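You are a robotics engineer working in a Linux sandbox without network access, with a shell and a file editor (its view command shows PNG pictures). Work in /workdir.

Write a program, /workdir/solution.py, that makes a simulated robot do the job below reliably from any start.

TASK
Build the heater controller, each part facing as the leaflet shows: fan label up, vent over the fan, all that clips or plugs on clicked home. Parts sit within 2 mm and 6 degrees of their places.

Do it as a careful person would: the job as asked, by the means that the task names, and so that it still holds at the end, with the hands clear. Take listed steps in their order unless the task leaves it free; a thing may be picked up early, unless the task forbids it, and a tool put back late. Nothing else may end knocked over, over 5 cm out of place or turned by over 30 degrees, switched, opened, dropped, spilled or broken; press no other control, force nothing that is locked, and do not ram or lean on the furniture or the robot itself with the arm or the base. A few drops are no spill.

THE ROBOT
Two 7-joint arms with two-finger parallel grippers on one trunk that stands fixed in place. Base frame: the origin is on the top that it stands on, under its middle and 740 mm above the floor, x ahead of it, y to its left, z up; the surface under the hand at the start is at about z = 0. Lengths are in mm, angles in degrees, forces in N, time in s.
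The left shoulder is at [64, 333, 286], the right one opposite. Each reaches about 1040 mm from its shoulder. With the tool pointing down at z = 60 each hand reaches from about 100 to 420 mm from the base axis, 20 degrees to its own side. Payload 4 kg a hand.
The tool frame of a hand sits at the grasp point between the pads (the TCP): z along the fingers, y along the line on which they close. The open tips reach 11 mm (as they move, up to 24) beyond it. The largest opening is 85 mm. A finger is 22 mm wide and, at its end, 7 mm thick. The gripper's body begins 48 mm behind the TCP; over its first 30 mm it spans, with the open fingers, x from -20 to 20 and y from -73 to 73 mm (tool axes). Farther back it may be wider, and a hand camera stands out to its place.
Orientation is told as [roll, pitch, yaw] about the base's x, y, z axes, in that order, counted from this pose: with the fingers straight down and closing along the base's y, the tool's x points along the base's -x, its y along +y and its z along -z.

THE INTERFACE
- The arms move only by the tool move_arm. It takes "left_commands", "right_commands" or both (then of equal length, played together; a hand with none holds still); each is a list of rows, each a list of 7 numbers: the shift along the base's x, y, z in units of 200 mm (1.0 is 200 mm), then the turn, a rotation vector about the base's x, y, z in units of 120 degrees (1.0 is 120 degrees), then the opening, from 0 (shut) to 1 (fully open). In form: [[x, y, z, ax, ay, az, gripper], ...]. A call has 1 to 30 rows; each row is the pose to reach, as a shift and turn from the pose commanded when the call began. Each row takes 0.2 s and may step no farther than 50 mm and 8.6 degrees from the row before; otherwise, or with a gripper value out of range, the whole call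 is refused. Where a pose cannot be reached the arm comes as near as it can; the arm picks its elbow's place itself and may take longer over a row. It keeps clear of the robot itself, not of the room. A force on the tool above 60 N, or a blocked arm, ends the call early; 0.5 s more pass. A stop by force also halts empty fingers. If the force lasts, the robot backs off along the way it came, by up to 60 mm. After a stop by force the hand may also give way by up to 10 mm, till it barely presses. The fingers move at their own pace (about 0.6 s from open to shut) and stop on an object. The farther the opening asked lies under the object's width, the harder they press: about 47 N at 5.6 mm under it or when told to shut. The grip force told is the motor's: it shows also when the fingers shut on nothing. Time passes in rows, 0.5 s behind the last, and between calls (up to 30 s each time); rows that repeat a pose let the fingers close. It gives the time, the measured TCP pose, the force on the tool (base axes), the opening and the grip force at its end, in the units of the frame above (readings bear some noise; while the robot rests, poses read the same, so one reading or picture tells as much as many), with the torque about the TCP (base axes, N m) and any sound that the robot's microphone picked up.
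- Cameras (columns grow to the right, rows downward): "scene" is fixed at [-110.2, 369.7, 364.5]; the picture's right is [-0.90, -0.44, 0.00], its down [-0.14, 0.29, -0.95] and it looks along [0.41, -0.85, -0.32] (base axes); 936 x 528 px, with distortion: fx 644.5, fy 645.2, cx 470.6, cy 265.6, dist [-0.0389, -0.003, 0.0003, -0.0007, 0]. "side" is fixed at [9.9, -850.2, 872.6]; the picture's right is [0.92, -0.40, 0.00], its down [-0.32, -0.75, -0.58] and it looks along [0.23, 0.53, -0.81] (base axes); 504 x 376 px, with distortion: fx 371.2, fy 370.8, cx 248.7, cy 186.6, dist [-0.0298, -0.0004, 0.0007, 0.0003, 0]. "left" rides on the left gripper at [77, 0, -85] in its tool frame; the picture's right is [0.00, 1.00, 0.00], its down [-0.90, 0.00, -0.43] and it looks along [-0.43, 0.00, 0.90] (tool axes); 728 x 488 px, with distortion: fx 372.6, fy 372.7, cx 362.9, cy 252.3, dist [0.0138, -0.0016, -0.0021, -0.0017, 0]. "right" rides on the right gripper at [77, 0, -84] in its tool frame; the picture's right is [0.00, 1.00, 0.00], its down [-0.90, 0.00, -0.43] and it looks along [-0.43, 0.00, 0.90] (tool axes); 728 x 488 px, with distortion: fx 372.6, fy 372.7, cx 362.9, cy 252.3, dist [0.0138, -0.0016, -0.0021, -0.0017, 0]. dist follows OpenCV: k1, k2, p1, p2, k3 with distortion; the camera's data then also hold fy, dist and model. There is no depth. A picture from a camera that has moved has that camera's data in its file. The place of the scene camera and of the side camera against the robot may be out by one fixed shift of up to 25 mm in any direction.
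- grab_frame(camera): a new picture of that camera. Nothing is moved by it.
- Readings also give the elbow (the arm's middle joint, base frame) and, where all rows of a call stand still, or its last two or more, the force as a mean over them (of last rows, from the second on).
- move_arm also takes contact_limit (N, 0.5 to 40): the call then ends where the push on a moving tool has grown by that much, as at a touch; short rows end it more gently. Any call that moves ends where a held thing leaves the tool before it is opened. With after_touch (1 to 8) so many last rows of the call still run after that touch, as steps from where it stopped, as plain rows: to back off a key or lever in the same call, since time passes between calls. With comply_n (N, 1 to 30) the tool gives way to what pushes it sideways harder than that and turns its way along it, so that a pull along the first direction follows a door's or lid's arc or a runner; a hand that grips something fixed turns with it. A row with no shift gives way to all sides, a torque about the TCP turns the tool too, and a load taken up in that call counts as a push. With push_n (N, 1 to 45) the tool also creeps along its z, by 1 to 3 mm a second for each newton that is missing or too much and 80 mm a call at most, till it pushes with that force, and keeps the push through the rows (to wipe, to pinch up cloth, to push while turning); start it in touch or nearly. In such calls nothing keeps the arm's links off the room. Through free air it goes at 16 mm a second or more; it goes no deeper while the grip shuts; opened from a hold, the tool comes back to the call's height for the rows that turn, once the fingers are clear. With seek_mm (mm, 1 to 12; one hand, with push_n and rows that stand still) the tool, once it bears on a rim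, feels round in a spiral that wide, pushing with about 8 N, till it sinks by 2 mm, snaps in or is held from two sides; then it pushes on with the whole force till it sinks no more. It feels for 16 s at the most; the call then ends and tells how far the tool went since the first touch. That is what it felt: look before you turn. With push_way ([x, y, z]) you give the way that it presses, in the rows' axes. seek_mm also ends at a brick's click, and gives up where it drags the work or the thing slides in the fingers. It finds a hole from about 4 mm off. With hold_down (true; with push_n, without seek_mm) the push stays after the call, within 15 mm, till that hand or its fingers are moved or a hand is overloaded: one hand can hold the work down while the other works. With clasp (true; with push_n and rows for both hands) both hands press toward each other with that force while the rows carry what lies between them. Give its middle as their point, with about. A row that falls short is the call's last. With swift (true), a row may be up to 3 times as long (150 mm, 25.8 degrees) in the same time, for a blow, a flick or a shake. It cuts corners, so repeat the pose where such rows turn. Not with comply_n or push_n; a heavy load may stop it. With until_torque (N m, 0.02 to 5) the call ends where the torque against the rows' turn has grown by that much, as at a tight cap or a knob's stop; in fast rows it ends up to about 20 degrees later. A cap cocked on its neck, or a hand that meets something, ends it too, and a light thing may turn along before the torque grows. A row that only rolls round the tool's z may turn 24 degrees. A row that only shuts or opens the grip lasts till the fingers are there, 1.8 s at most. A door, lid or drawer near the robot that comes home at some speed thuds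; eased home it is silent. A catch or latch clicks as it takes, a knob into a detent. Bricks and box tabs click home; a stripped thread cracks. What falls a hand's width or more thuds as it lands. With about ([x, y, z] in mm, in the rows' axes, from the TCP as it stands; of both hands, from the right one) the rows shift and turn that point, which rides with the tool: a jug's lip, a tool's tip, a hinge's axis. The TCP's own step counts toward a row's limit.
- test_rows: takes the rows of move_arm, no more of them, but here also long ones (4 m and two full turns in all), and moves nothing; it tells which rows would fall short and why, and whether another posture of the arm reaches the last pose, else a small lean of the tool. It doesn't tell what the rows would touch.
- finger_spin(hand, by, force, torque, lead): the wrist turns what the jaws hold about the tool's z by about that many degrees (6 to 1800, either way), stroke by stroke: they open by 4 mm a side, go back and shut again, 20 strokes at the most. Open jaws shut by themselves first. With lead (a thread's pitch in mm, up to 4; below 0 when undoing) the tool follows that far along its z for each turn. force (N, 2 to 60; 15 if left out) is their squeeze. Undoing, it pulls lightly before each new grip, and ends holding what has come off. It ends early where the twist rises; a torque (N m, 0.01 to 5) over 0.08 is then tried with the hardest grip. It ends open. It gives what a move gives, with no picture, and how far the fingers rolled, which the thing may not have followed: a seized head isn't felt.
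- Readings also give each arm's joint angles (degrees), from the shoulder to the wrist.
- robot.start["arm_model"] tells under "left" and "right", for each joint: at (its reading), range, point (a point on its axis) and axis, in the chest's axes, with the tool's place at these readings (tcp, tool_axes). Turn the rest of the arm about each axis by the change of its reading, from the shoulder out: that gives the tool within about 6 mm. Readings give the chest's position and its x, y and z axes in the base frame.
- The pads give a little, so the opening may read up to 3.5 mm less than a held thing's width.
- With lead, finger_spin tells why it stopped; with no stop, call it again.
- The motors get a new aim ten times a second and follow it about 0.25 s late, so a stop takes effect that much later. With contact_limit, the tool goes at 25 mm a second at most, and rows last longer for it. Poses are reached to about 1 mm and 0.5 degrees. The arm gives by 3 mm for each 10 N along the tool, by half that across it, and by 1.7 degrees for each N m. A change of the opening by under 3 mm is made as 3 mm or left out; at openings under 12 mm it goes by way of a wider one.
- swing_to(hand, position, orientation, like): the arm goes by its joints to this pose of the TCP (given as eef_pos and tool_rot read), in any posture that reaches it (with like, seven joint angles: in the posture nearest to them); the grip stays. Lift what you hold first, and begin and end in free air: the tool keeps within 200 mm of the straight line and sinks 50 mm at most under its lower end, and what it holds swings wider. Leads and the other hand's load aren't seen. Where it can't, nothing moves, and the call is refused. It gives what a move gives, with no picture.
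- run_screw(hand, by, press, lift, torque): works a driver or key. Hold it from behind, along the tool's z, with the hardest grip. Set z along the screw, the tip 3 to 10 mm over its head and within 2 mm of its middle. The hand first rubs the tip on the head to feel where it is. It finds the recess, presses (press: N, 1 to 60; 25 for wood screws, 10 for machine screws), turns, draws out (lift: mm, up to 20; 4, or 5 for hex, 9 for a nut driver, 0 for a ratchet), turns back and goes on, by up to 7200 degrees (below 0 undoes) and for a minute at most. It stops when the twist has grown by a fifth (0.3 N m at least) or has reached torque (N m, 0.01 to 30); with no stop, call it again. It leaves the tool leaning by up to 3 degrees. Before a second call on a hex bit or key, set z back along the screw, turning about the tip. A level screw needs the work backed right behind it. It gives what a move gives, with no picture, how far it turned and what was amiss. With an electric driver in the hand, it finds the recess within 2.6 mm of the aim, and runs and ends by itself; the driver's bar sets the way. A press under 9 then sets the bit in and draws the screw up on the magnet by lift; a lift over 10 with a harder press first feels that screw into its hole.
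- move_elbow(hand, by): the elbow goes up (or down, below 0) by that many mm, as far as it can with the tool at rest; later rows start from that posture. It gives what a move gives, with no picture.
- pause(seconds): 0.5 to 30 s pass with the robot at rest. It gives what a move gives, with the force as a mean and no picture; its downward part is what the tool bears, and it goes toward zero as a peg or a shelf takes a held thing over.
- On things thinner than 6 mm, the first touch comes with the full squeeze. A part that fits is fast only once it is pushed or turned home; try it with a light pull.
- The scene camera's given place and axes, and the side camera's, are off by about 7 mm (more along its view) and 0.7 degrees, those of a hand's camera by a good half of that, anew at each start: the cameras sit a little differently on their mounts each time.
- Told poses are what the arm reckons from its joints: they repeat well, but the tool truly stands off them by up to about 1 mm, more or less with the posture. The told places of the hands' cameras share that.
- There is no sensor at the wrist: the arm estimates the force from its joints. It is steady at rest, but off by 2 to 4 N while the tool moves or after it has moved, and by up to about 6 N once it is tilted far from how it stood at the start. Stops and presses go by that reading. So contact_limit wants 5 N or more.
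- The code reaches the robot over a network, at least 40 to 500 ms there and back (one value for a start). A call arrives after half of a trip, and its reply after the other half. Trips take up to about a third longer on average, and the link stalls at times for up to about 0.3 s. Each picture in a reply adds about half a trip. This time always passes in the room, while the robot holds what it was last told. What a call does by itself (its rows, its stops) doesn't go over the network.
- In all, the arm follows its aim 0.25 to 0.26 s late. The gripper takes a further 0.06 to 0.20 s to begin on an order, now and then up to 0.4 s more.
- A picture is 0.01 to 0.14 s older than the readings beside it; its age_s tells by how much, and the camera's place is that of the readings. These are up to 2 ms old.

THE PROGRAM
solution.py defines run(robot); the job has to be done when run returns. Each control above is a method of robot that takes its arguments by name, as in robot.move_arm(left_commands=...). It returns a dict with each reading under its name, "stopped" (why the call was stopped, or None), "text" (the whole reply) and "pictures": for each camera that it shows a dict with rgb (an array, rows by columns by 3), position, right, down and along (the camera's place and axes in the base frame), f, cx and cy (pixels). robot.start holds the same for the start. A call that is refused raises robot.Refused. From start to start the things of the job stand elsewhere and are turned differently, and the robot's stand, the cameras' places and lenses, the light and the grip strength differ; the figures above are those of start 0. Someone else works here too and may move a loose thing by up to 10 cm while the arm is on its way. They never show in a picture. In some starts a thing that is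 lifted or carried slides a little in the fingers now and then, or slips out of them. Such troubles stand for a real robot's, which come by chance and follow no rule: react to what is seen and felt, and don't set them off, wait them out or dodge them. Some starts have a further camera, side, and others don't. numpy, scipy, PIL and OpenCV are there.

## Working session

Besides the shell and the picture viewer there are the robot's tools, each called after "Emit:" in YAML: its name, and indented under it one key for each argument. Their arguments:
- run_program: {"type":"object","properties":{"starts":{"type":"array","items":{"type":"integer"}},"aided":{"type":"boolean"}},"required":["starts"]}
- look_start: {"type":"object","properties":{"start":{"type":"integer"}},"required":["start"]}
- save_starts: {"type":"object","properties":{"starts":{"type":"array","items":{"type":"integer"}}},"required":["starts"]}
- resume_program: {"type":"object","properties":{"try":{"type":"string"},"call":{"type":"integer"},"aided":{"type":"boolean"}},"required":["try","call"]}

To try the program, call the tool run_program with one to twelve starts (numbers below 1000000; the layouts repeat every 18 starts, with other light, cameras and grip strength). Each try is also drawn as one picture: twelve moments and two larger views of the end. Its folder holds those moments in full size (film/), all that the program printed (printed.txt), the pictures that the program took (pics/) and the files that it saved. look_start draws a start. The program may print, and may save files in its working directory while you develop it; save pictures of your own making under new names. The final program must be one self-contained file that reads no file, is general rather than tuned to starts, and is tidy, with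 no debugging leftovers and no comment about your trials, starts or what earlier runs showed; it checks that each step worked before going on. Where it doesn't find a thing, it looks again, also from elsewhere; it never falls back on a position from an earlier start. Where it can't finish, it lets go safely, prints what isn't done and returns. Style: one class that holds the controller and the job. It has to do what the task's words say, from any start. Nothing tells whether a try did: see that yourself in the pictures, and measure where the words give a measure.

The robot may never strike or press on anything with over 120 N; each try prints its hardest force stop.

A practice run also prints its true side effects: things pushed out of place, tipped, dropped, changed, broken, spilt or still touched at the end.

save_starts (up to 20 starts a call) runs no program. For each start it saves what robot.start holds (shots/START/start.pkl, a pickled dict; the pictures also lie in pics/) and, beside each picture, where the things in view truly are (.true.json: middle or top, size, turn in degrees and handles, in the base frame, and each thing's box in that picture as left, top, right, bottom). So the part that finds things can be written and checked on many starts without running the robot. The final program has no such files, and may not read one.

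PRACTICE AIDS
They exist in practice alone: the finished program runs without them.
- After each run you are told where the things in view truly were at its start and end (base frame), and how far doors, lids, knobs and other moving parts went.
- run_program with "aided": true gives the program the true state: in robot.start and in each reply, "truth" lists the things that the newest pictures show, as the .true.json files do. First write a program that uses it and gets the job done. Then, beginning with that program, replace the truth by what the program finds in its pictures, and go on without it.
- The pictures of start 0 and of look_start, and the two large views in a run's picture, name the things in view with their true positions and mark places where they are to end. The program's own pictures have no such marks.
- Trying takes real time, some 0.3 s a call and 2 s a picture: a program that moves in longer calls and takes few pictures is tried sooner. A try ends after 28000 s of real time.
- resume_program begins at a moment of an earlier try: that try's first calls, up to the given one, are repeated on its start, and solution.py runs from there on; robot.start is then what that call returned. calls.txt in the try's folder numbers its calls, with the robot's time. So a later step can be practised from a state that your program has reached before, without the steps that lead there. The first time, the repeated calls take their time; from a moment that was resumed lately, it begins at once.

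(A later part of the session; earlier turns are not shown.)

```bash
cd /workdir; cut -c1-330 runs/007_start0/log.txt; cut -c1-330 runs/007_start8/log.txt; ls runs/007_start0
```

```text
   #1 t=1.6 {} [357.9, 19.8, 370.2] F [0.1, -1.7, 1.0] gap 85.2 STOP: None {"left joints allow a turn about the tool's z of": [40.0, -360.0]} 
   #2 t=3.3 {} [414.4, -572.9, 370.2] F [1.4, 1.5, 0.1] gap 85.2 STOP: None {"right joints allow a turn about the tool's z of": [40.0, -330.0]} 
   #3 t=4.5 {} [358.1, 19.9, 370.2] F [0.4, -1.1, 0.8] gap 85.2 STOP: None {"left joints allow a turn about the tool's z of": [40.0, -360.0]} 
   #5 t=8.3 {} [358.0, 20.1, 370.0] F [-0.5, -1.7, 0.0] gap 85.2 STOP: None {"left joints allow a turn about the tool's z of": [130.0, -270.0]} 
   #7 t=12.0 {} [358.0, 19.6, 370.1] F [1.9, -1.7, -0.8] gap 85.2 STOP: None {"left joints allow a turn about the tool's z of": [220.0, -180.0]} 
   #9 t=15.8 {} [358.4, 19.7, 369.4] F [2.6, 0.3, 0.4] gap 85.2 STOP: None {"left joints allow a turn about the tool's z of": [310.0, -90.0]} 
   #11 t=17.6 {} [414.5, -573.6, 370.1] F [0.9, 0.5, 0.2] gap 85.2 STOP: None {"right joints allow a turn about the tool's z of": [50.0, -320.0]} 
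   #13 t=21.4 {} [414.5, -573.5, 370.4] F [0.2, 1.1, -0.6] gap 85.2 STOP: None {"right joints allow a turn about the tool's z of": [140.0, -230.0]} 
   #15 t=25.1 {} [414.6, -573.5, 370.6] F [1.4, -0.5, 0.1] gap 85.2 STOP: None {"right joints allow a turn about the tool's z of": [230.0, -140.0]} 
   #17 t=28.9 {} [414.3, -573.9, 370.1] F [0.1, -0.2, 0.2] gap 85.2 STOP: None {"right joints allow a turn about the tool's z of": [320.0, -50.0]} 
survey [('base', 0.87, 6), ('spacer', 0.76, 6), ('spacer', 0.71, 5), ('spacer', 0.68, 3), ('spacer', 0.63, 5), ('board', 0.63, 5), ('clip', 0.87, 4), ('clip', 0.86, 5), ('clip', 0.84, 6), ('clip', 0.79, 3), ('relay', 0.85, 2), ('relay', 0.82, 5), ('radio', 0.7, 5), ('plug', 0.84, 2), ('fan', 0.78, 4), ('sensor', 0.75, 4), ('powe
{'left': array([-5.98, -3.77, -3.33,  0.07, -0.55,  0.41]), 'right': array([-1.76, -3.09,  3.87, -0.18,  0.02,  0.3 ])}
   #20 t=51.6 {} [226.4, 650.4, 316.4] F [2.6, -0.4, 0.5] gap 85.2 STOP: None {"left joints allow a turn about the tool's z of": [270.0, -140.0]} 
   #21 t=53.6 {} [30.5, 667.5, 299.3] F [2.0, -1.5, -1.5] gap 85.2 STOP: None {"left joints allow a turn about the tool's z of": [260.0, -160.0]} 
PLAN #22 t=53.6 spacer right dir=15 tilt=0 cost=0.6 direct spin 75 [ 442. -155.   28.] -> [ 346. -319.   33.]
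   #23 t=57.4 {} [442.1, -154.6, 73.0] F [0.7, 0.2, 0.5] gap 19.6 STOP: None {"right joints allow a turn about the tool's z of": [320.0, -150.0]} 
  v9 refit spacer q=0.87 s=0.72 d [-0.28  0.61  0.  ] 0.0 at [ 442.05 -154.2     0.05]
   #25 t=58.8 {} [442.1, -154.9, 53.0] F [0.5, 1.4, 0.9] gap 19.6 STOP: None {"right joints allow a turn about the tool's z of": [320.0, -150.0]} 
   #26 t=60.5 {'contact_limit': 12} [442.4, -153.8, 28.1] F [0.8, 0.0, -0.9] gap 19.6 STOP: None {"right joints allow a turn about the tool's z of": [320.0, -150.0]} 
   #27 t=61.5 {} [442.1, -154.0, 28.0] F [0.9, 0.6, -0.1] gap 19.6 STOP: None {"right joints allow a turn about the tool's z of": [320.0, -150.0]} 
   #28 t=62.5 {} [441.8, -154.2, 27.7] F [0.8, 1.0, -0.3] gap 19.6 STOP: None {"right joints allow a turn about the tool's z of": [320.0, -150.0]} 
   #29 t=64.2 {} [441.6, -154.1, 27.8] F [0.8, 1.2, 0.0] gap 12.1 STOP: None {"right joints allow a turn about the tool's z of": [320.0, -150.0]} 
   #30 t=65.2 {} [442.3, -154.8, 48.7] F [1.2, 0.7, -0.4] gap 12.1 STOP: None {"right joints allow a turn about the tool's z of": [320.0, -150.0]} 
   #31 t=67.2 {} [346.3, -318.7, 66.5] F [1.2, 0.1, 0.5] gap 12.1 STOP: None {"right joints allow a turn about the tool's z of": [340.0, -160.0]} 
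  v10 refit base q=0.72 s=0.77 d [-0.01  0.19  0.15] -0.03 at [ 325.35 -391.88    0.15]
  v10 held spacer (0, 1) q=0.32 [0.24 0.69 0.  ] [0. 0. 0.] gap 12.1
  v10 held spacer (0, 1, 2) q=0.44 [-2.45  0.28  3.48] [0. 0. 0.] gap 12.1
  v10 held spacer (0, 1, 2, 3) q=0.46 [-2.13  0.28  2.68] [ 0.   -3.51 -0.  ] gap 12.1
   #33 t=68.7 {} [346.4, -318.6, 54.6] F [0.9, 0.4, 0.3] gap 12.1 STOP: None {"right joints allow a turn about the tool's z of": [340.0, -160.0]} 
   #34 t=69.7 {} [346.4, -319.1, 55.0] F [1.1, 1.0, 0.1] gap 12.1 STOP: None {"right joints allow a turn about the tool's z of": [340.0, -160.0]} 
   #35 t=70.7 {} [346.3, -318.9, 54.8] F [0.1, 0.6, 0.6] gap 12.1 STOP: None {"right joints allow a turn about the tool's z of": [340.0, -160.0]} 
   #36 t=71.7 {} [346.8, -318.8, 53.5] F [0.0, 0.3, 0.7] gap 12.1 STOP: None {"right joints allow a turn about the tool's z of": [340.0, -160.0]} 
   #37 t=72.9 {} [347.0, -318.9, 52.0] F [-0.2, -0.1, 0.3] gap 12.1 STOP: None {"right joints allow a turn about the tool's z of": [340.0, -160.0]} 
   #38 t=73.8 {} [346.8, -318.6, 51.1] F [-0.6, 0.8, 3.5] gap 12.1 STOP: None {"right joints allow a turn about the tool's z of": [340.0, -160.0]} 
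   #39 t=74.8 {} [346.5, -318.4, 48.7] F [0.1, 0.1, 0.2] gap 12.1 STOP: None {"right joints allow a turn about the tool's z of": [340.0, -160.0]} 
   #40 t=75.7 {} [346.9, -318.3, 45.3] F [-0.1, 0.7, -0.1] gap 12.1 STOP: None {"right joints allow a turn about the tool's z of": [340.0, -160.0]} 
   #41 t=76.7 {} [346.0, -319.1, 40.7] F [1.7, 0.5, 0.1] gap 12.1 STOP: None {"right joints allow a turn about the tool's z of": [340.0, -160.0]} 
   #42 t=77.7 {} [346.6, -318.7, 36.3] F [0.7, 1.2, -0.1] gap 12.1 STOP: None {"right joints allow a turn about the tool's z of": [340.0, -160.0]} 
   #43 t=78.6 {} [346.3, -318.7, 35.3] F [1.3, 0.0, 0.1] gap 12.1 STOP: None {"right joints allow a turn about the tool's z of": [340.0, -160.0]} 
   #44 t=79.6 {} [346.4, -318.8, 34.0] F [0.2, 0.9, -0.5] gap 12.1 STOP: None {"right joints allow a turn about the tool's z of": [340.0, -160.0]} 
   #45 t=80.5 {} [346.6, -318.6, 32.8] F [0.7, 0.2, 0.8] gap 12.1 STOP: None {"right joints allow a turn about the tool's z of": [340.0, -160.0]} 
   #46 t=81.5 {} [346.9, -318.7, 32.8] F [-0.1, 0.0, 6.4] gap 12.1 STOP: None {"right joints allow a turn about the tool's z of": [340.0, -160.0]} 
   #47 t=82.5 {} [346.9, -318.7, 32.8] F [-0.7, -0.1, 9.3] gap 12.1 STOP: None {"right joints allow a turn about the tool's z of": [340.0, -160.0]} 
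   #48 t=83.5 {} [346.9, -318.7, 32.8] F [-1.5, -0.1, 14.9] gap 12.1 STOP: None {"right joints allow a turn about the tool's z of": [340.0, -160.0]} 
   #49 t=84.4 {} [346.9, -318.7, 32.8] F [-2.0, 0.0, 17.6] gap 12.1 STOP: None {"right joints allow a turn about the tool's z of": [340.0, -160.0]} 
   #50 t=85.4 {} [346.9, -318.7, 32.7] F [-2.5, -0.3, 23.1] gap 12.1 STOP: None {"right joints allow a turn about the tool's z of": [340.0, -160.0]} 
   #51 t=86.4 {} [346.9, -318.7, 32.7] F [-3.0, -0.2, 26.2] gap 12.1 STOP: None {"right joints allow a turn about the tool's z of": [340.0, -160.0]} 
   #52 t=87.3 {} [347.0, -318.7, 32.7] F [-3.7, 0.0, 32.1] gap 12.1 STOP: None {"right joints allow a turn about the tool's z of": [340.0, -160.0]} 
   #53 t=88.3 {} [347.0, -318.7, 32.7] F [-4.1, 0.0, 34.6] gap 12.1 STOP: None {"right joints allow a turn about the tool's z of": [340.0, -160.0]} 
   #54 t=89.2 {} [347.0, -318.8, 31.8] F [-4.7, -0.5, 37.1] gap 12.1 STOP: None {"right joints allow a turn about the tool's z of": [340.0, -160.0]} 
   #55 t=90.2 {} [347.0, -318.8, 30.7] F [-4.6, 0.0, 36.8] gap 12.1 STOP: None {"right joints allow a turn about the tool's z of": [340.0, -160.0]} 
   #56 t=91.2 {} [346.8, -318.6, 29.5] F [-4.1, 0.5, 38.4] gap 12.1 STOP: None {"right joints allow a turn about the tool's z of": [340.0, -160.0]} 
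   #57 t=92.1 {} [346.8, -318.6, 29.5] F [-4.8, 0.4, 42.0] gap 12.1 STOP: None {"right joints allow a turn about the tool's z of": [340.0, -160.0]} 
   #58 t=93.1 {} [346.8, -318.6, 29.5] F [-3.9, 1.3, 45.1] gap 12.1 STOP: None {"right joints allow a turn about the tool's z of": [340.0, -160.0]} 
  press 20.7:0 19.2:-0 18.3:3 15.9:-0 12.5:-1 7.9:-0 3.5:-1 2.5:-0 1.2:-1 0.0:0 0.0:6 0.0:9 0.0:14 0.0:17 -0.1:22 -0.1:26 -0.1:32 -0.1:34(-4,-1) -1.0:36(-5,-1) -2.1:36(-5,-1) -3.3:38(-4,-0) -3.3:41(-5,-0) -3.3:44(-4,1) xy [0.4  0.22] gap 12.1
   #59 t=94.2 {} [346.8, -318.6, 29.5] F [1.6, -0.6, 8.4] gap 12.1 STOP: None {"right joints allow a turn about the tool's z of": [340.0, -160.0]} 
   #60 t=95.4 {} [346.4, -318.9, 29.4] F [0.7, 1.2, 4.1] gap 12.1 STOP: None {"right joints allow a turn about the tool's z of": [340.0, -160.0]} 
  eased [-0.   -0.08 -3.4 ] [0.6 0.6 3.5]
   #61 t=97.2 {} [346.4, -318.8, 29.3] F [-0.1, 0.8, 3.5] gap 17.2 STOP: None {"right joints allow a turn about the tool's z of": [340.0, -160.0]} 
   #62 t=98.3 {} [345.2, -318.6, 73.9] F [-0.4, 0.9, -0.6] gap 17.7 STOP: None {"right joints allow a turn about the tool's z of": [340.0, -170.0]} 
  v11 refit base q=0.77 s=0.83 d [ 0.37 -0.32  0.08] -0.23 at [ 325.71 -392.19    0.23]
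  v11 seated spacer q=0.81 [-0.34  0.03 -0.29]
   #65 t=103.7 {} [31.0, -668.7, 299.3] F [0.7, 1.0, -0.5] gap 17.7 STOP: None {"right joints allow a turn about the tool's z of": [270.0, -80.0]} 
   test_rows: left hand would fall short: row 18 (row 18: joint 7 at its end (1 is at the shoulder); short by 45.0 mm and 203.0 degrees; another posture of the arm reaches the last pose)
   test_rows: left hand would fall short: row 19 (row 19: joint 7 at its end (1 is at the shoulder); short by 48.0 mm and 221.0 degrees; another posture of the arm reaches the last pose)
   test_rows: left hand would fall short: row 11, 12, 13, 14, 15, 16, 17, 18, 19, 20, 21, 22, 23, 24, 25, 26, 27, 28, 29, 30 (row 11: joint 6, 7 at its end (1 is at the shoulder); short by 16.0 mm and 105.0 degrees; another posture of the arm reaches the last pose)
   test_rows: left hand would fall short: row 13, 14, 15, 16, 17, 18, 19, 20, 21, 22, 23, 24, 25, 26, 27, 28, 29, 30 (row 13: joint 6, 7 at its end (1 is at the shoulder); short by 27.0 mm and 142.0 degrees; another posture of the arm reaches the last pose)
   test_rows: left hand would fall short: row 13, 14, 15, 16, 17, 18, 19, 20, 21, 22, 23, 24, 25, 26, 27, 28, 29, 30 (row 13: joint 6, 7 at its end (1 is at the shoulder); short by 28.0 mm and 152.0 degrees; another posture of the arm reaches the last pose)
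   test_rows: left hand would fall short: row 13, 14, 15, 16, 17, 18, 19, 20, 21, 22, 23, 24, 25, 26, 27, 28, 29, 30 (row 13: joint 6, 7 at its end (1 is at the shoulder); short by 37.0 mm and 130.0 degrees; another posture of the arm reaches the last pose)
   test_rows: left hand would fall short: row 11, 12, 13, 14, 15, 16, 17, 18, 19, 20, 21, 22, 23, 24, 25, 26, 27, 28, 29, 30 (row 11: joint 6, 7 at its end (1 is at the shoulder); short by 22.0 mm and 97.0 degrees; another posture of the arm reaches the last pose)
   test_rows: left hand would fall short: row 12, 13, 14, 15, 16, 17, 18, 19, 20, 21, 22, 23, 24, 25, 26, 27, 28, 29, 30 (row 12: joint 6, 7 at its end (1 is at the shoulder); short by 33.0 mm and 126.0 degrees; another posture of the arm reaches the last pose)
   test_rows: left hand would fall short: row 15, 16, 17, 18, 19, 20, 21, 22, 23, 24, 25, 26, 27, 28, 29, 30 (row 15: joint 6, 7 at its end (1 is at the shoulder); short by 35.0 mm and 174.0 degrees; another posture of the arm reaches the last pose)
   test_rows: left hand would fall short: row 12, 13, 14, 15, 16, 17, 18, 19, 20, 21, 22, 23, 24, 25, 26, 27, 28, 29, 30 (row 12: joint 6, 7 at its end (1 is at the shoulder); short by 31.0 mm and 117.0 degrees; another posture of the arm reaches the last pose)
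   test_rows: left hand would fall short: row 16 (row 16: joint 7 at its end (1 is at the shoulder); short by 38.0 mm and 187.0 degrees; another posture of the arm reaches the last pose)
   test_rows: left hand would fall short: row 11, 12, 13, 14, 15, 16, 17, 18, 19, 20, 21, 22, 23, 24, 25, 26, 27, 28, 29, 30 (row 11: joint 6, 7 at its end (1 is at the shoulder); short by 29.0 mm and 114.0 degrees; another posture of the arm reaches the last pose)
   test_rows: left hand would fall short: row 11, 12, 13, 14, 15, 16, 17, 18, 19, 20, 21, 22, 23, 24, 25, 26, 27, 28, 29, 30 (row 11: joint 6, 7 at its end (1 is at the shoulder); short by 19.0 mm and 110.0 degrees; another posture of the arm reaches the last pose)
   test_rows: left hand would fall short: row 22 (row 22: the arm would meet the robot's body; short by 50.0 mm and 223.0 degrees; another posture of the arm reaches the last pose)
   test_rows: left hand would fall short: row 23 (row 23: the arm would meet the robot's body; short by 39.0 mm and 213.0 degrees; another posture of the arm reaches the last pose)
   test_rows: left hand would fall short: row 14, 15, 16, 17, 18, 19, 20, 21, 22, 23, 24, 25, 26, 27, 28, 29, 30 (row 14: joint 6, 7 at its end (1 is at the shoulder); short by 25.0 mm and 140.0 degrees; another posture of the arm reaches the last pose)
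   test_rows: left hand would fall short: row 15, 16, 17, 18, 19, 20, 21, 22, 23, 24, 25, 26, 27, 28, 29, 30 (row 15: joint 6, 7 at its end (1 is at the shoulder); short by 28.0 mm and 148.0 degrees; another posture of the arm reaches the last pose)
   test_rows: left hand would fall short: row 10, 11, 12, 13, 14, 15, 16, 17, 18, 19, 20, 21, 22, 23, 24, 25, 26, 27, 28, 29, 30 (row 10: joint 6, 7 at its end (1 is at the shoulder); short by 15.0 mm and 102.0 degrees; another posture of the arm reaches the last pose)
   test_rows: left hand would fall short: row 16, 17, 18, 19, 20, 21, 22, 23, 24, 25, 26, 27, 28, 29, 30 (row 16: joint 6, 7 at its end (1 is at the shoulder); short by 30.0 mm and 159.0 degrees; another posture of the arm reaches the last pose)
   test_rows: left hand would fall short: row 23 (row 23: the arm would meet the robot's body; short by 36.0 mm and 218.0 degrees; another posture of the arm reaches the last pose)
   test_rows: left hand would fall short: row 13, 14, 15, 16, 17, 18, 19, 20, 21, 22, 23, 24, 25, 26, 27, 28, 29, 30 (row 13: joint 6, 7 at its end (1 is at the shoulder); short by 23.0 mm and 134.0 degrees; another posture of the arm reaches the last pose)
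   test_rows: left hand would fall short: row 16, 17, 18, 19, 20, 21, 22, 23, 24, 25, 26, 27, 28, 29, 30 (row 16: joint 6, 7 at its end (1 is at the shoulder); short by 33.0 mm and 170.0 degrees; another posture of the arm reaches the last pose)
   test_rows: left hand would fall short: row 23 (row 23: the arm would meet the robot's body; short by 32.0 mm and 215.0 degrees; another posture of the arm reaches the last pose)
   test_rows: left hand would fall short: row 13, 14, 15, 16, 17, 18, 19, 20, 21, 22, 23, 24, 25, 26, 27, 28, 29, 30 (row 13: joint 6, 7 at its end (1 is at the shoulder); short by 22.0 mm and 125.0 degrees; another posture of the arm reaches the last pose)
   test_rows: left hand would fall short: row 23, 24, 25 (row 23: joint 7 at its end (1 is at the shoulder); short by 11.0 mm and 244.0 degrees; another posture of the arm reaches the last pose)
   test_rows: left hand would fall short: row 24 (row 24: joint 7 at its end (1 is at the shoulder); short by 15.0 mm and 226.0 degrees; another posture of the arm reaches the last pose)
< truncated lines 91-108 >
... (row 15: joint 6, 7 at its end (1 is at the shoulder); short by 34.0 mm and 174.0 degrees; another posture of the arm reaches the last pose)
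   test_rows: left hand would fall short: row 12, 13, 14, 15, 16, 17, 18, 19, 20, 21, 22, 23, 24, 25, 26, 27, 28, 29, 30 (row 12: joint 6, 7 at its end (1 is at the shoulder); short by 31.0 mm and 117.0 degrees; another posture of the arm reaches the last pose)
   test_rows: left hand would fall short: row 16, 17, 18, 19, 20, 21, 22, 23, 24, 25, 26, 27, 28, 29, 30 (row 16: joint 6, 7 at its end (1 is at the shoulder); short by 33.0 mm and 174.0 degrees; another posture of the arm reaches the last pose)
   test_rows: left hand would fall short: row 16 (row 16: joint 7 at its end (1 is at the shoulder); short by 57.0 mm and 185.0 degrees; another posture of the arm reaches the last pose)
   test_rows: left hand would fall short: row 11, 12, 13, 14, 15, 16, 17, 18, 19, 20, 21, 22, 23, 24, 25, 26, 27, 28, 29, 30 (row 11: joint 6, 7 at its end (1 is at the shoulder); short by 28.0 mm and 115.0 degrees; another posture of the arm reaches the last pose)
   test_rows: left hand would fall short: row 19, 20, 24 (row 19: the arm would meet the robot's body; short by 17.0 mm and 1.0 degrees; another posture of the arm reaches the last pose)
   test_rows: left hand would fall short: row 10, 11, 12, 13, 14, 15, 16, 17, 18, 19, 20, 21, 22, 23, 24, 25, 26, 27, 28, 29, 30 (row 10: joint 6, 7 at its end (1 is at the shoulder); short by 18.0 mm and 89.0 degrees; another posture of the arm reaches the last pose)
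   test_rows: left hand would fall short: row 11, 12, 13, 14, 15, 16, 17, 18, 19, 20, 21, 22, 23, 24, 25, 26, 27, 28, 29, 30 (row 11: joint 6, 7 at its end (1 is at the shoulder); short by 18.0 mm and 111.0 degrees; another posture of the arm reaches the last pose)
   test_rows: left hand would fall short: row 16 (row 16: joint 7 at its end (1 is at the shoulder); short by 38.0 mm and 193.0 degrees; another posture of the arm reaches the last pose)
   test_rows: left hand would fall short: row 24 (row 24: the arm would meet the robot's body; short by 12.0 mm and 196.0 degrees; another posture of the arm reaches the last pose)
   test_rows: left hand would fall short: row 19, 22, 23, 24, 25, 28, 29, 30 (row 19: joint 7 at its end (1 is at the shoulder); short by 48.0 mm and 221.0 degrees; another posture of the arm reaches the last pose)
   test_rows: left hand would fall short: row 22 (row 22: joint 7 at its end (1 is at the shoulder); short by 50.0 mm and 227.0 degrees; another posture of the arm reaches the last pose)
   test_rows: left hand would fall short: row 18, 23, 24, 25, 26, 27, 28, 29, 30 (row 18: joint 7 at its end (1 is at the shoulder); short by 45.0 mm and 203.0 degrees; another posture of the arm reaches the last pose)
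   test_rows: left hand would fall short: row 23 (row 23: the arm would meet the robot's body; short by 59.0 mm and 208.0 degrees; another posture of the arm reaches the last pose)
   test_rows: left hand would fall short: row 12, 13, 14, 15, 16, 17, 18, 19, 20, 21, 22, 23, 24, 25, 26, 27, 28, 29, 30 (row 12: joint 6, 7 at its end (1 is at the shoulder); short by 32.0 mm and 127.0 degrees; another posture of the arm reaches the last pose)
   test_rows: left hand would fall short: row 23 (row 23: the arm would meet the robot's body; short by 35.0 mm and 212.0 degrees; another posture of the arm reaches the last pose)
   test_rows: left hand would fall short: row 16 (row 16: joint 6, 7 at its end (1 is at the shoulder); short by 54.0 mm and 179.0 degrees; another posture of the arm reaches the last pose)
Traceback (most recent call last):
  File "solution.py", line 1247, in run
    try: b.build()
         ~~~~~~~^^
  File "solution.py", line 1178, in build
    self.fit(name, seat)
    ~~~~~~~~^^^^^^^^^^^^
  File "solution.py", line 1165, in fit
    plan = self.choose([t for t in self.named(name) if not t.seated], seat)
  File "solution.py", line 1100, in choose
    raise RuntimeError('no way to take it there')
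RuntimeError: no way to take it there

END t 103.7 real 164 calls 125
   #1 t=1.4 {} [450.8, 508.0, 369.8] F [0.4, -1.7, 0.2] gap 85.2 STOP: None {"left joints allow a turn about the tool's z of": [340.0, -70.0]} 
   #2 t=2.6 {} [327.1, 5.7, 370.1] F [1.2, 0.3, 0.0] gap 85.2 STOP: None {"right joints allow a turn about the tool's z of": [350.0, -50.0]} 
   #3 t=4.0 {} [451.2, 508.5, 370.2] F [0.8, -1.5, -0.4] gap 85.2 STOP: None {"left joints allow a turn about the tool's z of": [320.0, -90.0]} 
   #5 t=7.4 {} [451.3, 508.6, 370.4] F [0.5, -1.4, 0.1] gap 85.2 STOP: None {"left joints allow a turn about the tool's z of": [230.0, -180.0]} 
   #7 t=10.8 {} [450.9, 507.8, 369.9] F [0.4, -1.4, 0.1] gap 85.2 STOP: None {"left joints allow a turn about the tool's z of": [140.0, -270.0]} 
   #9 t=14.4 {} [451.0, 509.0, 370.2] F [1.5, -1.3, -2.0] gap 85.2 STOP: None {"left joints allow a turn about the tool's z of": [50.0, -360.0]} 
   #11 t=15.7 {} [327.5, 6.2, 370.3] F [0.7, 1.7, -0.4] gap 85.2 STOP: None {"right joints allow a turn about the tool's z of": [360.0, -40.0]} 
   #13 t=19.1 {} [327.9, 6.4, 370.0] F [0.3, 0.1, 0.3] gap 85.2 STOP: None {"right joints allow a turn about the tool's z of": [270.0, -130.0]} 
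   #15 t=22.6 {} [327.6, 6.3, 369.9] F [0.7, 1.0, 0.5] gap 85.2 STOP: None {"right joints allow a turn about the tool's z of": [180.0, -220.0]} 
   #17 t=26.3 {} [327.5, 5.9, 369.4] F [0.9, 0.3, 1.1] gap 85.2 STOP: None {"right joints allow a turn about the tool's z of": [90.0, -310.0]} 
survey [('base', 0.81, 7), ('spacer', 0.69, 4), ('spacer', 0.68, 5), ('spacer', 0.66, 5), ('spacer', 0.65, 7), ('board', 0.6, 5), ('clip', 0.86, 5), ('clip', 0.85, 6), ('clip', 0.85, 6), ('clip', 0.84, 5), ('relay', 0.74, 3), ('relay', 0.72, 6), ('radio', 0.63, 5), ('plug', 0.67, 3), ('fan', 0.79, 3), ('sensor', 0.71, 4), ('powe
{'left': array([ 1.5 ,  0.21,  0.85,  0.3 , -0.01, -0.26]), 'right': array([-0.5 ,  0.02, -1.71, -0.45, -0.39,  0.16])}
   #20 t=50.3 {} [29.1, 667.6, 300.6] F [2.0, -2.4, -0.3] gap 85.2 STOP: None {"left joints allow a turn about the tool's z of": [80.0, -270.0]} 
PLAN #21 t=50.3 spacer right dir=345 tilt=0 cost=0.5 direct spin -255 [193. 300.  28.] -> [394. 172.  33.]
   #22 t=55.4 {} [204.9, 286.7, 87.3] F [0.9, 0.1, 0.5] gap 20.1 STOP: None {"right joints allow a turn about the tool's z of": [190.0, -70.0]} 
   #23 t=56.2 {} [193.1, 300.2, 72.6] F [1.4, -1.5, 1.3] gap 20.1 STOP: None {"right joints allow a turn about the tool's z of": [200.0, -40.0]} 
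  v9 refit spacer q=0.92 s=0.77 d [1.95 1.48 0.  ] 0.0 at [195.37 301.17   0.05]
   #25 t=57.3 {} [195.8, 300.7, 53.2] F [0.8, 0.0, 0.3] gap 20.1 STOP: None {"right joints allow a turn about the tool's z of": [200.0, -50.0]} 
   #26 t=59.0 {'contact_limit': 12} [194.8, 301.0, 28.3] F [1.9, 0.0, 1.4] gap 20.1 STOP: None {"right joints allow a turn about the tool's z of": [200.0, -50.0]} 
   #27 t=59.8 {} [195.9, 301.4, 28.2] F [1.9, 0.8, 0.6] gap 20.1 STOP: None {"right joints allow a turn about the tool's z of": [200.0, -50.0]} 
   #28 t=60.8 {} [194.8, 301.8, 27.6] F [0.0, 1.1, 0.9] gap 20.1 STOP: None {"right joints allow a turn about the tool's z of": [200.0, -50.0]} 
   #29 t=62.2 {} [195.2, 301.6, 27.4] F [0.3, 1.6, 1.0] gap 12.1 STOP: None {"right joints allow a turn about the tool's z of": [200.0, -50.0]} 
   #30 t=63.0 {} [195.4, 300.5, 48.3] F [0.8, -0.4, -0.7] gap 12.1 STOP: None {"right joints allow a turn about the tool's z of": [200.0, -50.0]} 
   #31 t=65.7 {} [395.1, 172.4, 66.8] F [0.9, 1.4, 1.1] gap 12.1 STOP: None {"right joints allow a turn about the tool's z of": [200.0, -210.0]} 
  v10 refit base q=0.75 s=0.79 d [ 1.15 -0.02  1.14] -0.07 at [329.57 134.14   1.14]
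  v10 held spacer (0, 1) q=0.31 [-0.35  0.94 -0.  ] [0. 0. 0.] gap 12.1
  v10 held spacer (0, 1, 2) q=0.43 [-2.86  0.94  3.92] [0. 0. 0.] gap 12.1
  v10 held spacer (0, 1, 2, 3) q=0.43 [-2.57  0.93  3.23] [-0.   -2.59 -0.  ] gap 12.1
   #33 t=66.8 {} [395.3, 172.2, 56.2] F [1.0, 2.2, 1.1] gap 12.1 STOP: None {"right joints allow a turn about the tool's z of": [200.0, -210.0]} 
   #34 t=67.6 {} [395.2, 172.0, 54.9] F [1.3, 1.7, 2.4] gap 12.1 STOP: None {"right joints allow a turn about the tool's z of": [200.0, -210.0]} 
   #35 t=68.5 {} [396.4, 173.0, 56.1] F [0.7, 0.7, 1.4] gap 12.1 STOP: None {"right joints allow a turn about the tool's z of": [200.0, -210.0]} 
   #36 t=69.4 {} [396.3, 172.9, 55.1] F [1.3, 1.1, 1.6] gap 12.1 STOP: None {"right joints allow a turn about the tool's z of": [200.0, -210.0]} 
   #37 t=70.2 {} [396.2, 172.9, 52.6] F [0.2, 1.8, 1.7] gap 12.1 STOP: None {"right joints allow a turn about the tool's z of": [200.0, -210.0]} 
   #38 t=71.0 {} [396.0, 173.0, 52.0] F [-0.1, 1.3, 1.2] gap 12.1 STOP: None {"right joints allow a turn about the tool's z of": [200.0, -210.0]} 
   #39 t=71.8 {} [395.7, 173.3, 51.6] F [-1.0, 0.7, 3.9] gap 12.1 STOP: None {"right joints allow a turn about the tool's z of": [200.0, -210.0]} 
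   #40 t=72.6 {} [395.6, 173.3, 51.5] F [-1.4, -0.6, 6.1] gap 12.1 STOP: None {"right joints allow a turn about the tool's z of": [200.0, -210.0]} 
   #41 t=73.4 {} [395.6, 173.3, 51.5] F [-1.8, -0.9, 7.7] gap 12.1 STOP: None {"right joints allow a turn about the tool's z of": [200.0, -220.0]} 
   #42 t=74.2 {} [395.7, 172.9, 51.3] F [-2.2, -1.6, 9.4] gap 12.1 STOP: None {"right joints allow a turn about the tool's z of": [200.0, -220.0]} 
   #43 t=75.1 {} [395.5, 172.9, 51.2] F [-2.8, -2.8, 12.2] gap 12.1 STOP: None {"right joints allow a turn about the tool's z of": [200.0, -220.0]} 
   #44 t=75.9 {} [395.4, 172.8, 51.0] F [-3.2, -3.5, 14.1] gap 12.1 STOP: None {"right joints allow a turn about the tool's z of": [200.0, -220.0]} 
   #45 t=76.7 {} [395.3, 172.8, 50.8] F [-5.1, -4.5, 16.1] gap 12.1 STOP: None {"right joints allow a turn about the tool's z of": [200.0, -220.0]} 
   #46 t=77.5 {} [395.2, 173.2, 50.5] F [-5.0, -4.8, 18.4] gap 12.1 STOP: None {"right joints allow a turn about the tool's z of": [200.0, -220.0]} 
   #47 t=78.4 {} [396.0, 174.6, 46.5] F [-3.1, -2.6, 13.9] gap 12.1 STOP: None {"right joints allow a turn about the tool's z of": [200.0, -220.0]} 
   #48 t=79.2 {} [396.0, 174.6, 46.4] F [-3.6, -3.6, 15.9] gap 12.1 STOP: None {"right joints allow a turn about the tool's z of": [200.0, -220.0]} 
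   #49 t=80.0 {} [396.2, 174.8, 46.4] F [-4.4, -4.7, 19.0] gap 12.1 STOP: None {"right joints allow a turn about the tool's z of": [200.0, -220.0]} 
   #50 t=80.8 {} [396.1, 174.7, 46.1] F [-4.9, -5.4, 20.6] gap 12.1 STOP: None {"right joints allow a turn about the tool's z of": [200.0, -220.0]} 
   #51 t=81.6 {} [396.0, 174.6, 45.7] F [-5.2, -6.0, 21.8] gap 12.1 STOP: None {"right joints allow a turn about the tool's z of": [200.0, -220.0]} 
   #52 t=82.5 {} [395.9, 174.5, 45.2] F [-6.0, -7.1, 24.9] gap 12.1 STOP: None {"right joints allow a turn about the tool's z of": [200.0, -220.0]} 
   #53 t=83.3 {} [395.8, 174.3, 44.8] F [-6.4, -8.0, 26.1] gap 12.1 STOP: None {"right joints allow a turn about the tool's z of": [200.0, -220.0]} 
   #54 t=84.1 {} [396.0, 173.5, 29.9] F [0.0, 0.2, 5.5] gap 12.1 STOP: None {"right joints allow a turn about the tool's z of": [200.0, -220.0]} 
   #55 t=84.9 {} [396.0, 173.5, 29.9] F [-0.3, 0.8, 6.5] gap 12.1 STOP: None {"right joints allow a turn about the tool's z of": [200.0, -220.0]} 
   #56 t=85.7 {} [396.0, 173.5, 29.9] F [-0.7, -0.2, 9.6] gap 12.1 STOP: None {"right joints allow a turn about the tool's z of": [200.0, -220.0]} 
   #57 t=86.6 {} [396.0, 173.5, 29.9] F [-1.2, -0.7, 11.3] gap 12.1 STOP: None {"right joints allow a turn about the tool's z of": [200.0, -220.0]} 
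   #58 t=87.4 {} [396.0, 173.5, 29.9] F [-1.9, -1.8, 14.4] gap 12.1 STOP: None {"right joints allow a turn about the tool's z of": [200.0, -220.0]} 
   #59 t=88.2 {} [396.0, 173.5, 29.9] F [-2.2, -2.3, 16.1] gap 12.1 STOP: None {"right joints allow a turn about the tool's z of": [200.0, -220.0]} 
   #60 t=89.0 {} [396.0, 173.6, 29.9] F [-3.1, -3.5, 19.4] gap 12.1 STOP: None {"right joints allow a turn about the tool's z of": [200.0, -220.0]} 
   #61 t=89.9 {} [396.0, 173.6, 29.9] F [-3.7, -4.1, 21.3] gap 12.1 STOP: None {"right joints allow a turn about the tool's z of": [200.0, -220.0]} 
   #62 t=90.8 {} [396.1, 173.6, 29.9] F [-4.5, -5.5, 24.1] gap 12.1 STOP: None {"right joints allow a turn about the tool's z of": [200.0, -220.0]} 
   #63 t=91.6 {} [396.1, 173.6, 29.9] F [-5.0, -6.3, 25.7] gap 12.1 STOP: None {"right joints allow a turn about the tool's z of": [200.0, -220.0]} 
   #64 t=92.4 {} [396.1, 173.6, 29.9] F [-5.8, -7.8, 29.6] gap 12.1 STOP: None {"right joints allow a turn about the tool's z of": [200.0, -220.0]} 
   #65 t=93.2 {} [396.1, 173.6, 29.9] F [-6.0, -8.2, 30.5] gap 12.1 STOP: None {"right joints allow a turn about the tool's z of": [200.0, -220.0]} 
  press 21.4:0 18.9:0 18.3:-0 17.9:2 17.8:5 17.8:6 17.6:8 17.5:11(-4,-4) 17.3:13(-4,-4) 17.1:15(-6,-5) 16.8:17(-6,-6) 12.8:12(-4,-3) 12.7:14(-4,-4) 12.7:18(-5,-5) 12.4:19(-6,-6) 12.0:20(-6,-7) 11.5:24(-7,-8) 11.1:25(-7,-9) -3.8:4 -3.8:5 -3.8:8 -3.8:10 -3.8:13 -3.8:15(-3,-3) -3.8:18(-4,-4) -3.8:20(-4,-5) -3.8:23(-5,-6) -3.8:24(-6
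   #66 t=94.2 {} [396.1, 173.6, 29.9] F [-1.4, -1.5, 16.8] gap 12.1 STOP: None {"right joints allow a turn about the tool's z of": [200.0, -220.0]} 
   #67 t=95.2 {} [396.0, 173.6, 29.9] F [1.7, 1.9, 8.4] gap 12.1 STOP: None {"right joints allow a turn about the tool's z of": [200.0, -220.0]} 
  eased [ 0.26  1.24 -3.79] [1.  1.2 7. ]
   #68 t=97.0 {} [396.0, 173.6, 29.8] F [0.9, 1.7, 1.4] gap 17.7 STOP: None {"right joints allow a turn about the tool's z of": [200.0, -220.0]} 
   #69 t=98.1 {} [394.7, 170.7, 70.2] F [0.0, 0.1, -0.9] gap 17.7 STOP: None {"right joints allow a turn about the tool's z of": [200.0, -210.0]} 
Traceback (most recent call last):
  File "solution.py", line 1247, in run
    try: b.build()
         ~~~~~~~^^
  File "solution.py", line 1178, in build
    self.fit(name, seat)
    ~~~~~~~~^^^^^^^^^^^^
  File "solution.py", line 1169, in fit
    return self.insert(plan, seat)
           ~~~~~~~~~~~^^^^^^^^^^^^
  File "solution.py", line 1159, in insert
    self.let_go(S)
    ~~~~~~~~~~~^^^
  File "solution.py", line 1137, in let_go
    self.glide(hand, shift(z=LOOK_HEIGHT) @ self.tool(hand))
    ~~~~~~~~~~^^^^^^^^^^^^^^^^^^^^^^^^^^^^^^^^^^^^^^^^^^^^^^
  File "solution.py", line 905, in glide
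    self.follow(hand, line(self.tool(hand), goal), **options)
    ~~~~~~~~~~~^^^^^^^^^^^^^^^^^^^^^^^^^^^^^^^^^^^^^^^^^^^^^^
  File "solution.py", line 901, in follow
    raise RuntimeError(f'the {hand} arm fell short')
RuntimeError: the right arm fell short

END t 98.1 real 92 calls 69
calls.txt
film
film.png
ground.pkl
log.txt
o009_spacer.png
o010_base.png
o010_held.png
o011_base.png
o011_seated.png
pics
printed.txt
solution.py
v001.pkl
v002.pkl
v003.pkl
v004.pkl
v005.pkl
v006.pkl
v007.pkl
v008.pkl
v009.pkl
v010.pkl
v011.pkl
```

```bash
cd /workdir && ls && wc -l dev/*.py
```

```text
dev
pics
runs
shots
solution.py
start0
   39 dev/ba.py
    4 dev/build.py
   38 dev/dry.py
   14 dev/e1.py
   26 dev/e2.py
   43 dev/e3.py
   27 dev/e4.py
   13 dev/e5.py
   20 dev/fit1.py
   33 dev/fit2.py
   40 dev/geo.py
   22 dev/hand.py
   14 dev/mont.py
   62 dev/off.py
  210 dev/p_find.py
  230 dev/p_hand.py
   52 dev/p_head.py
  337 dev/p_job.py
   80 dev/p_parts.py
  273 dev/p_vision.py
   49 dev/shapefit.py
   65 dev/tail.py
   14 dev/x1.py
   32 dev/xlib.py
 1737 total
```

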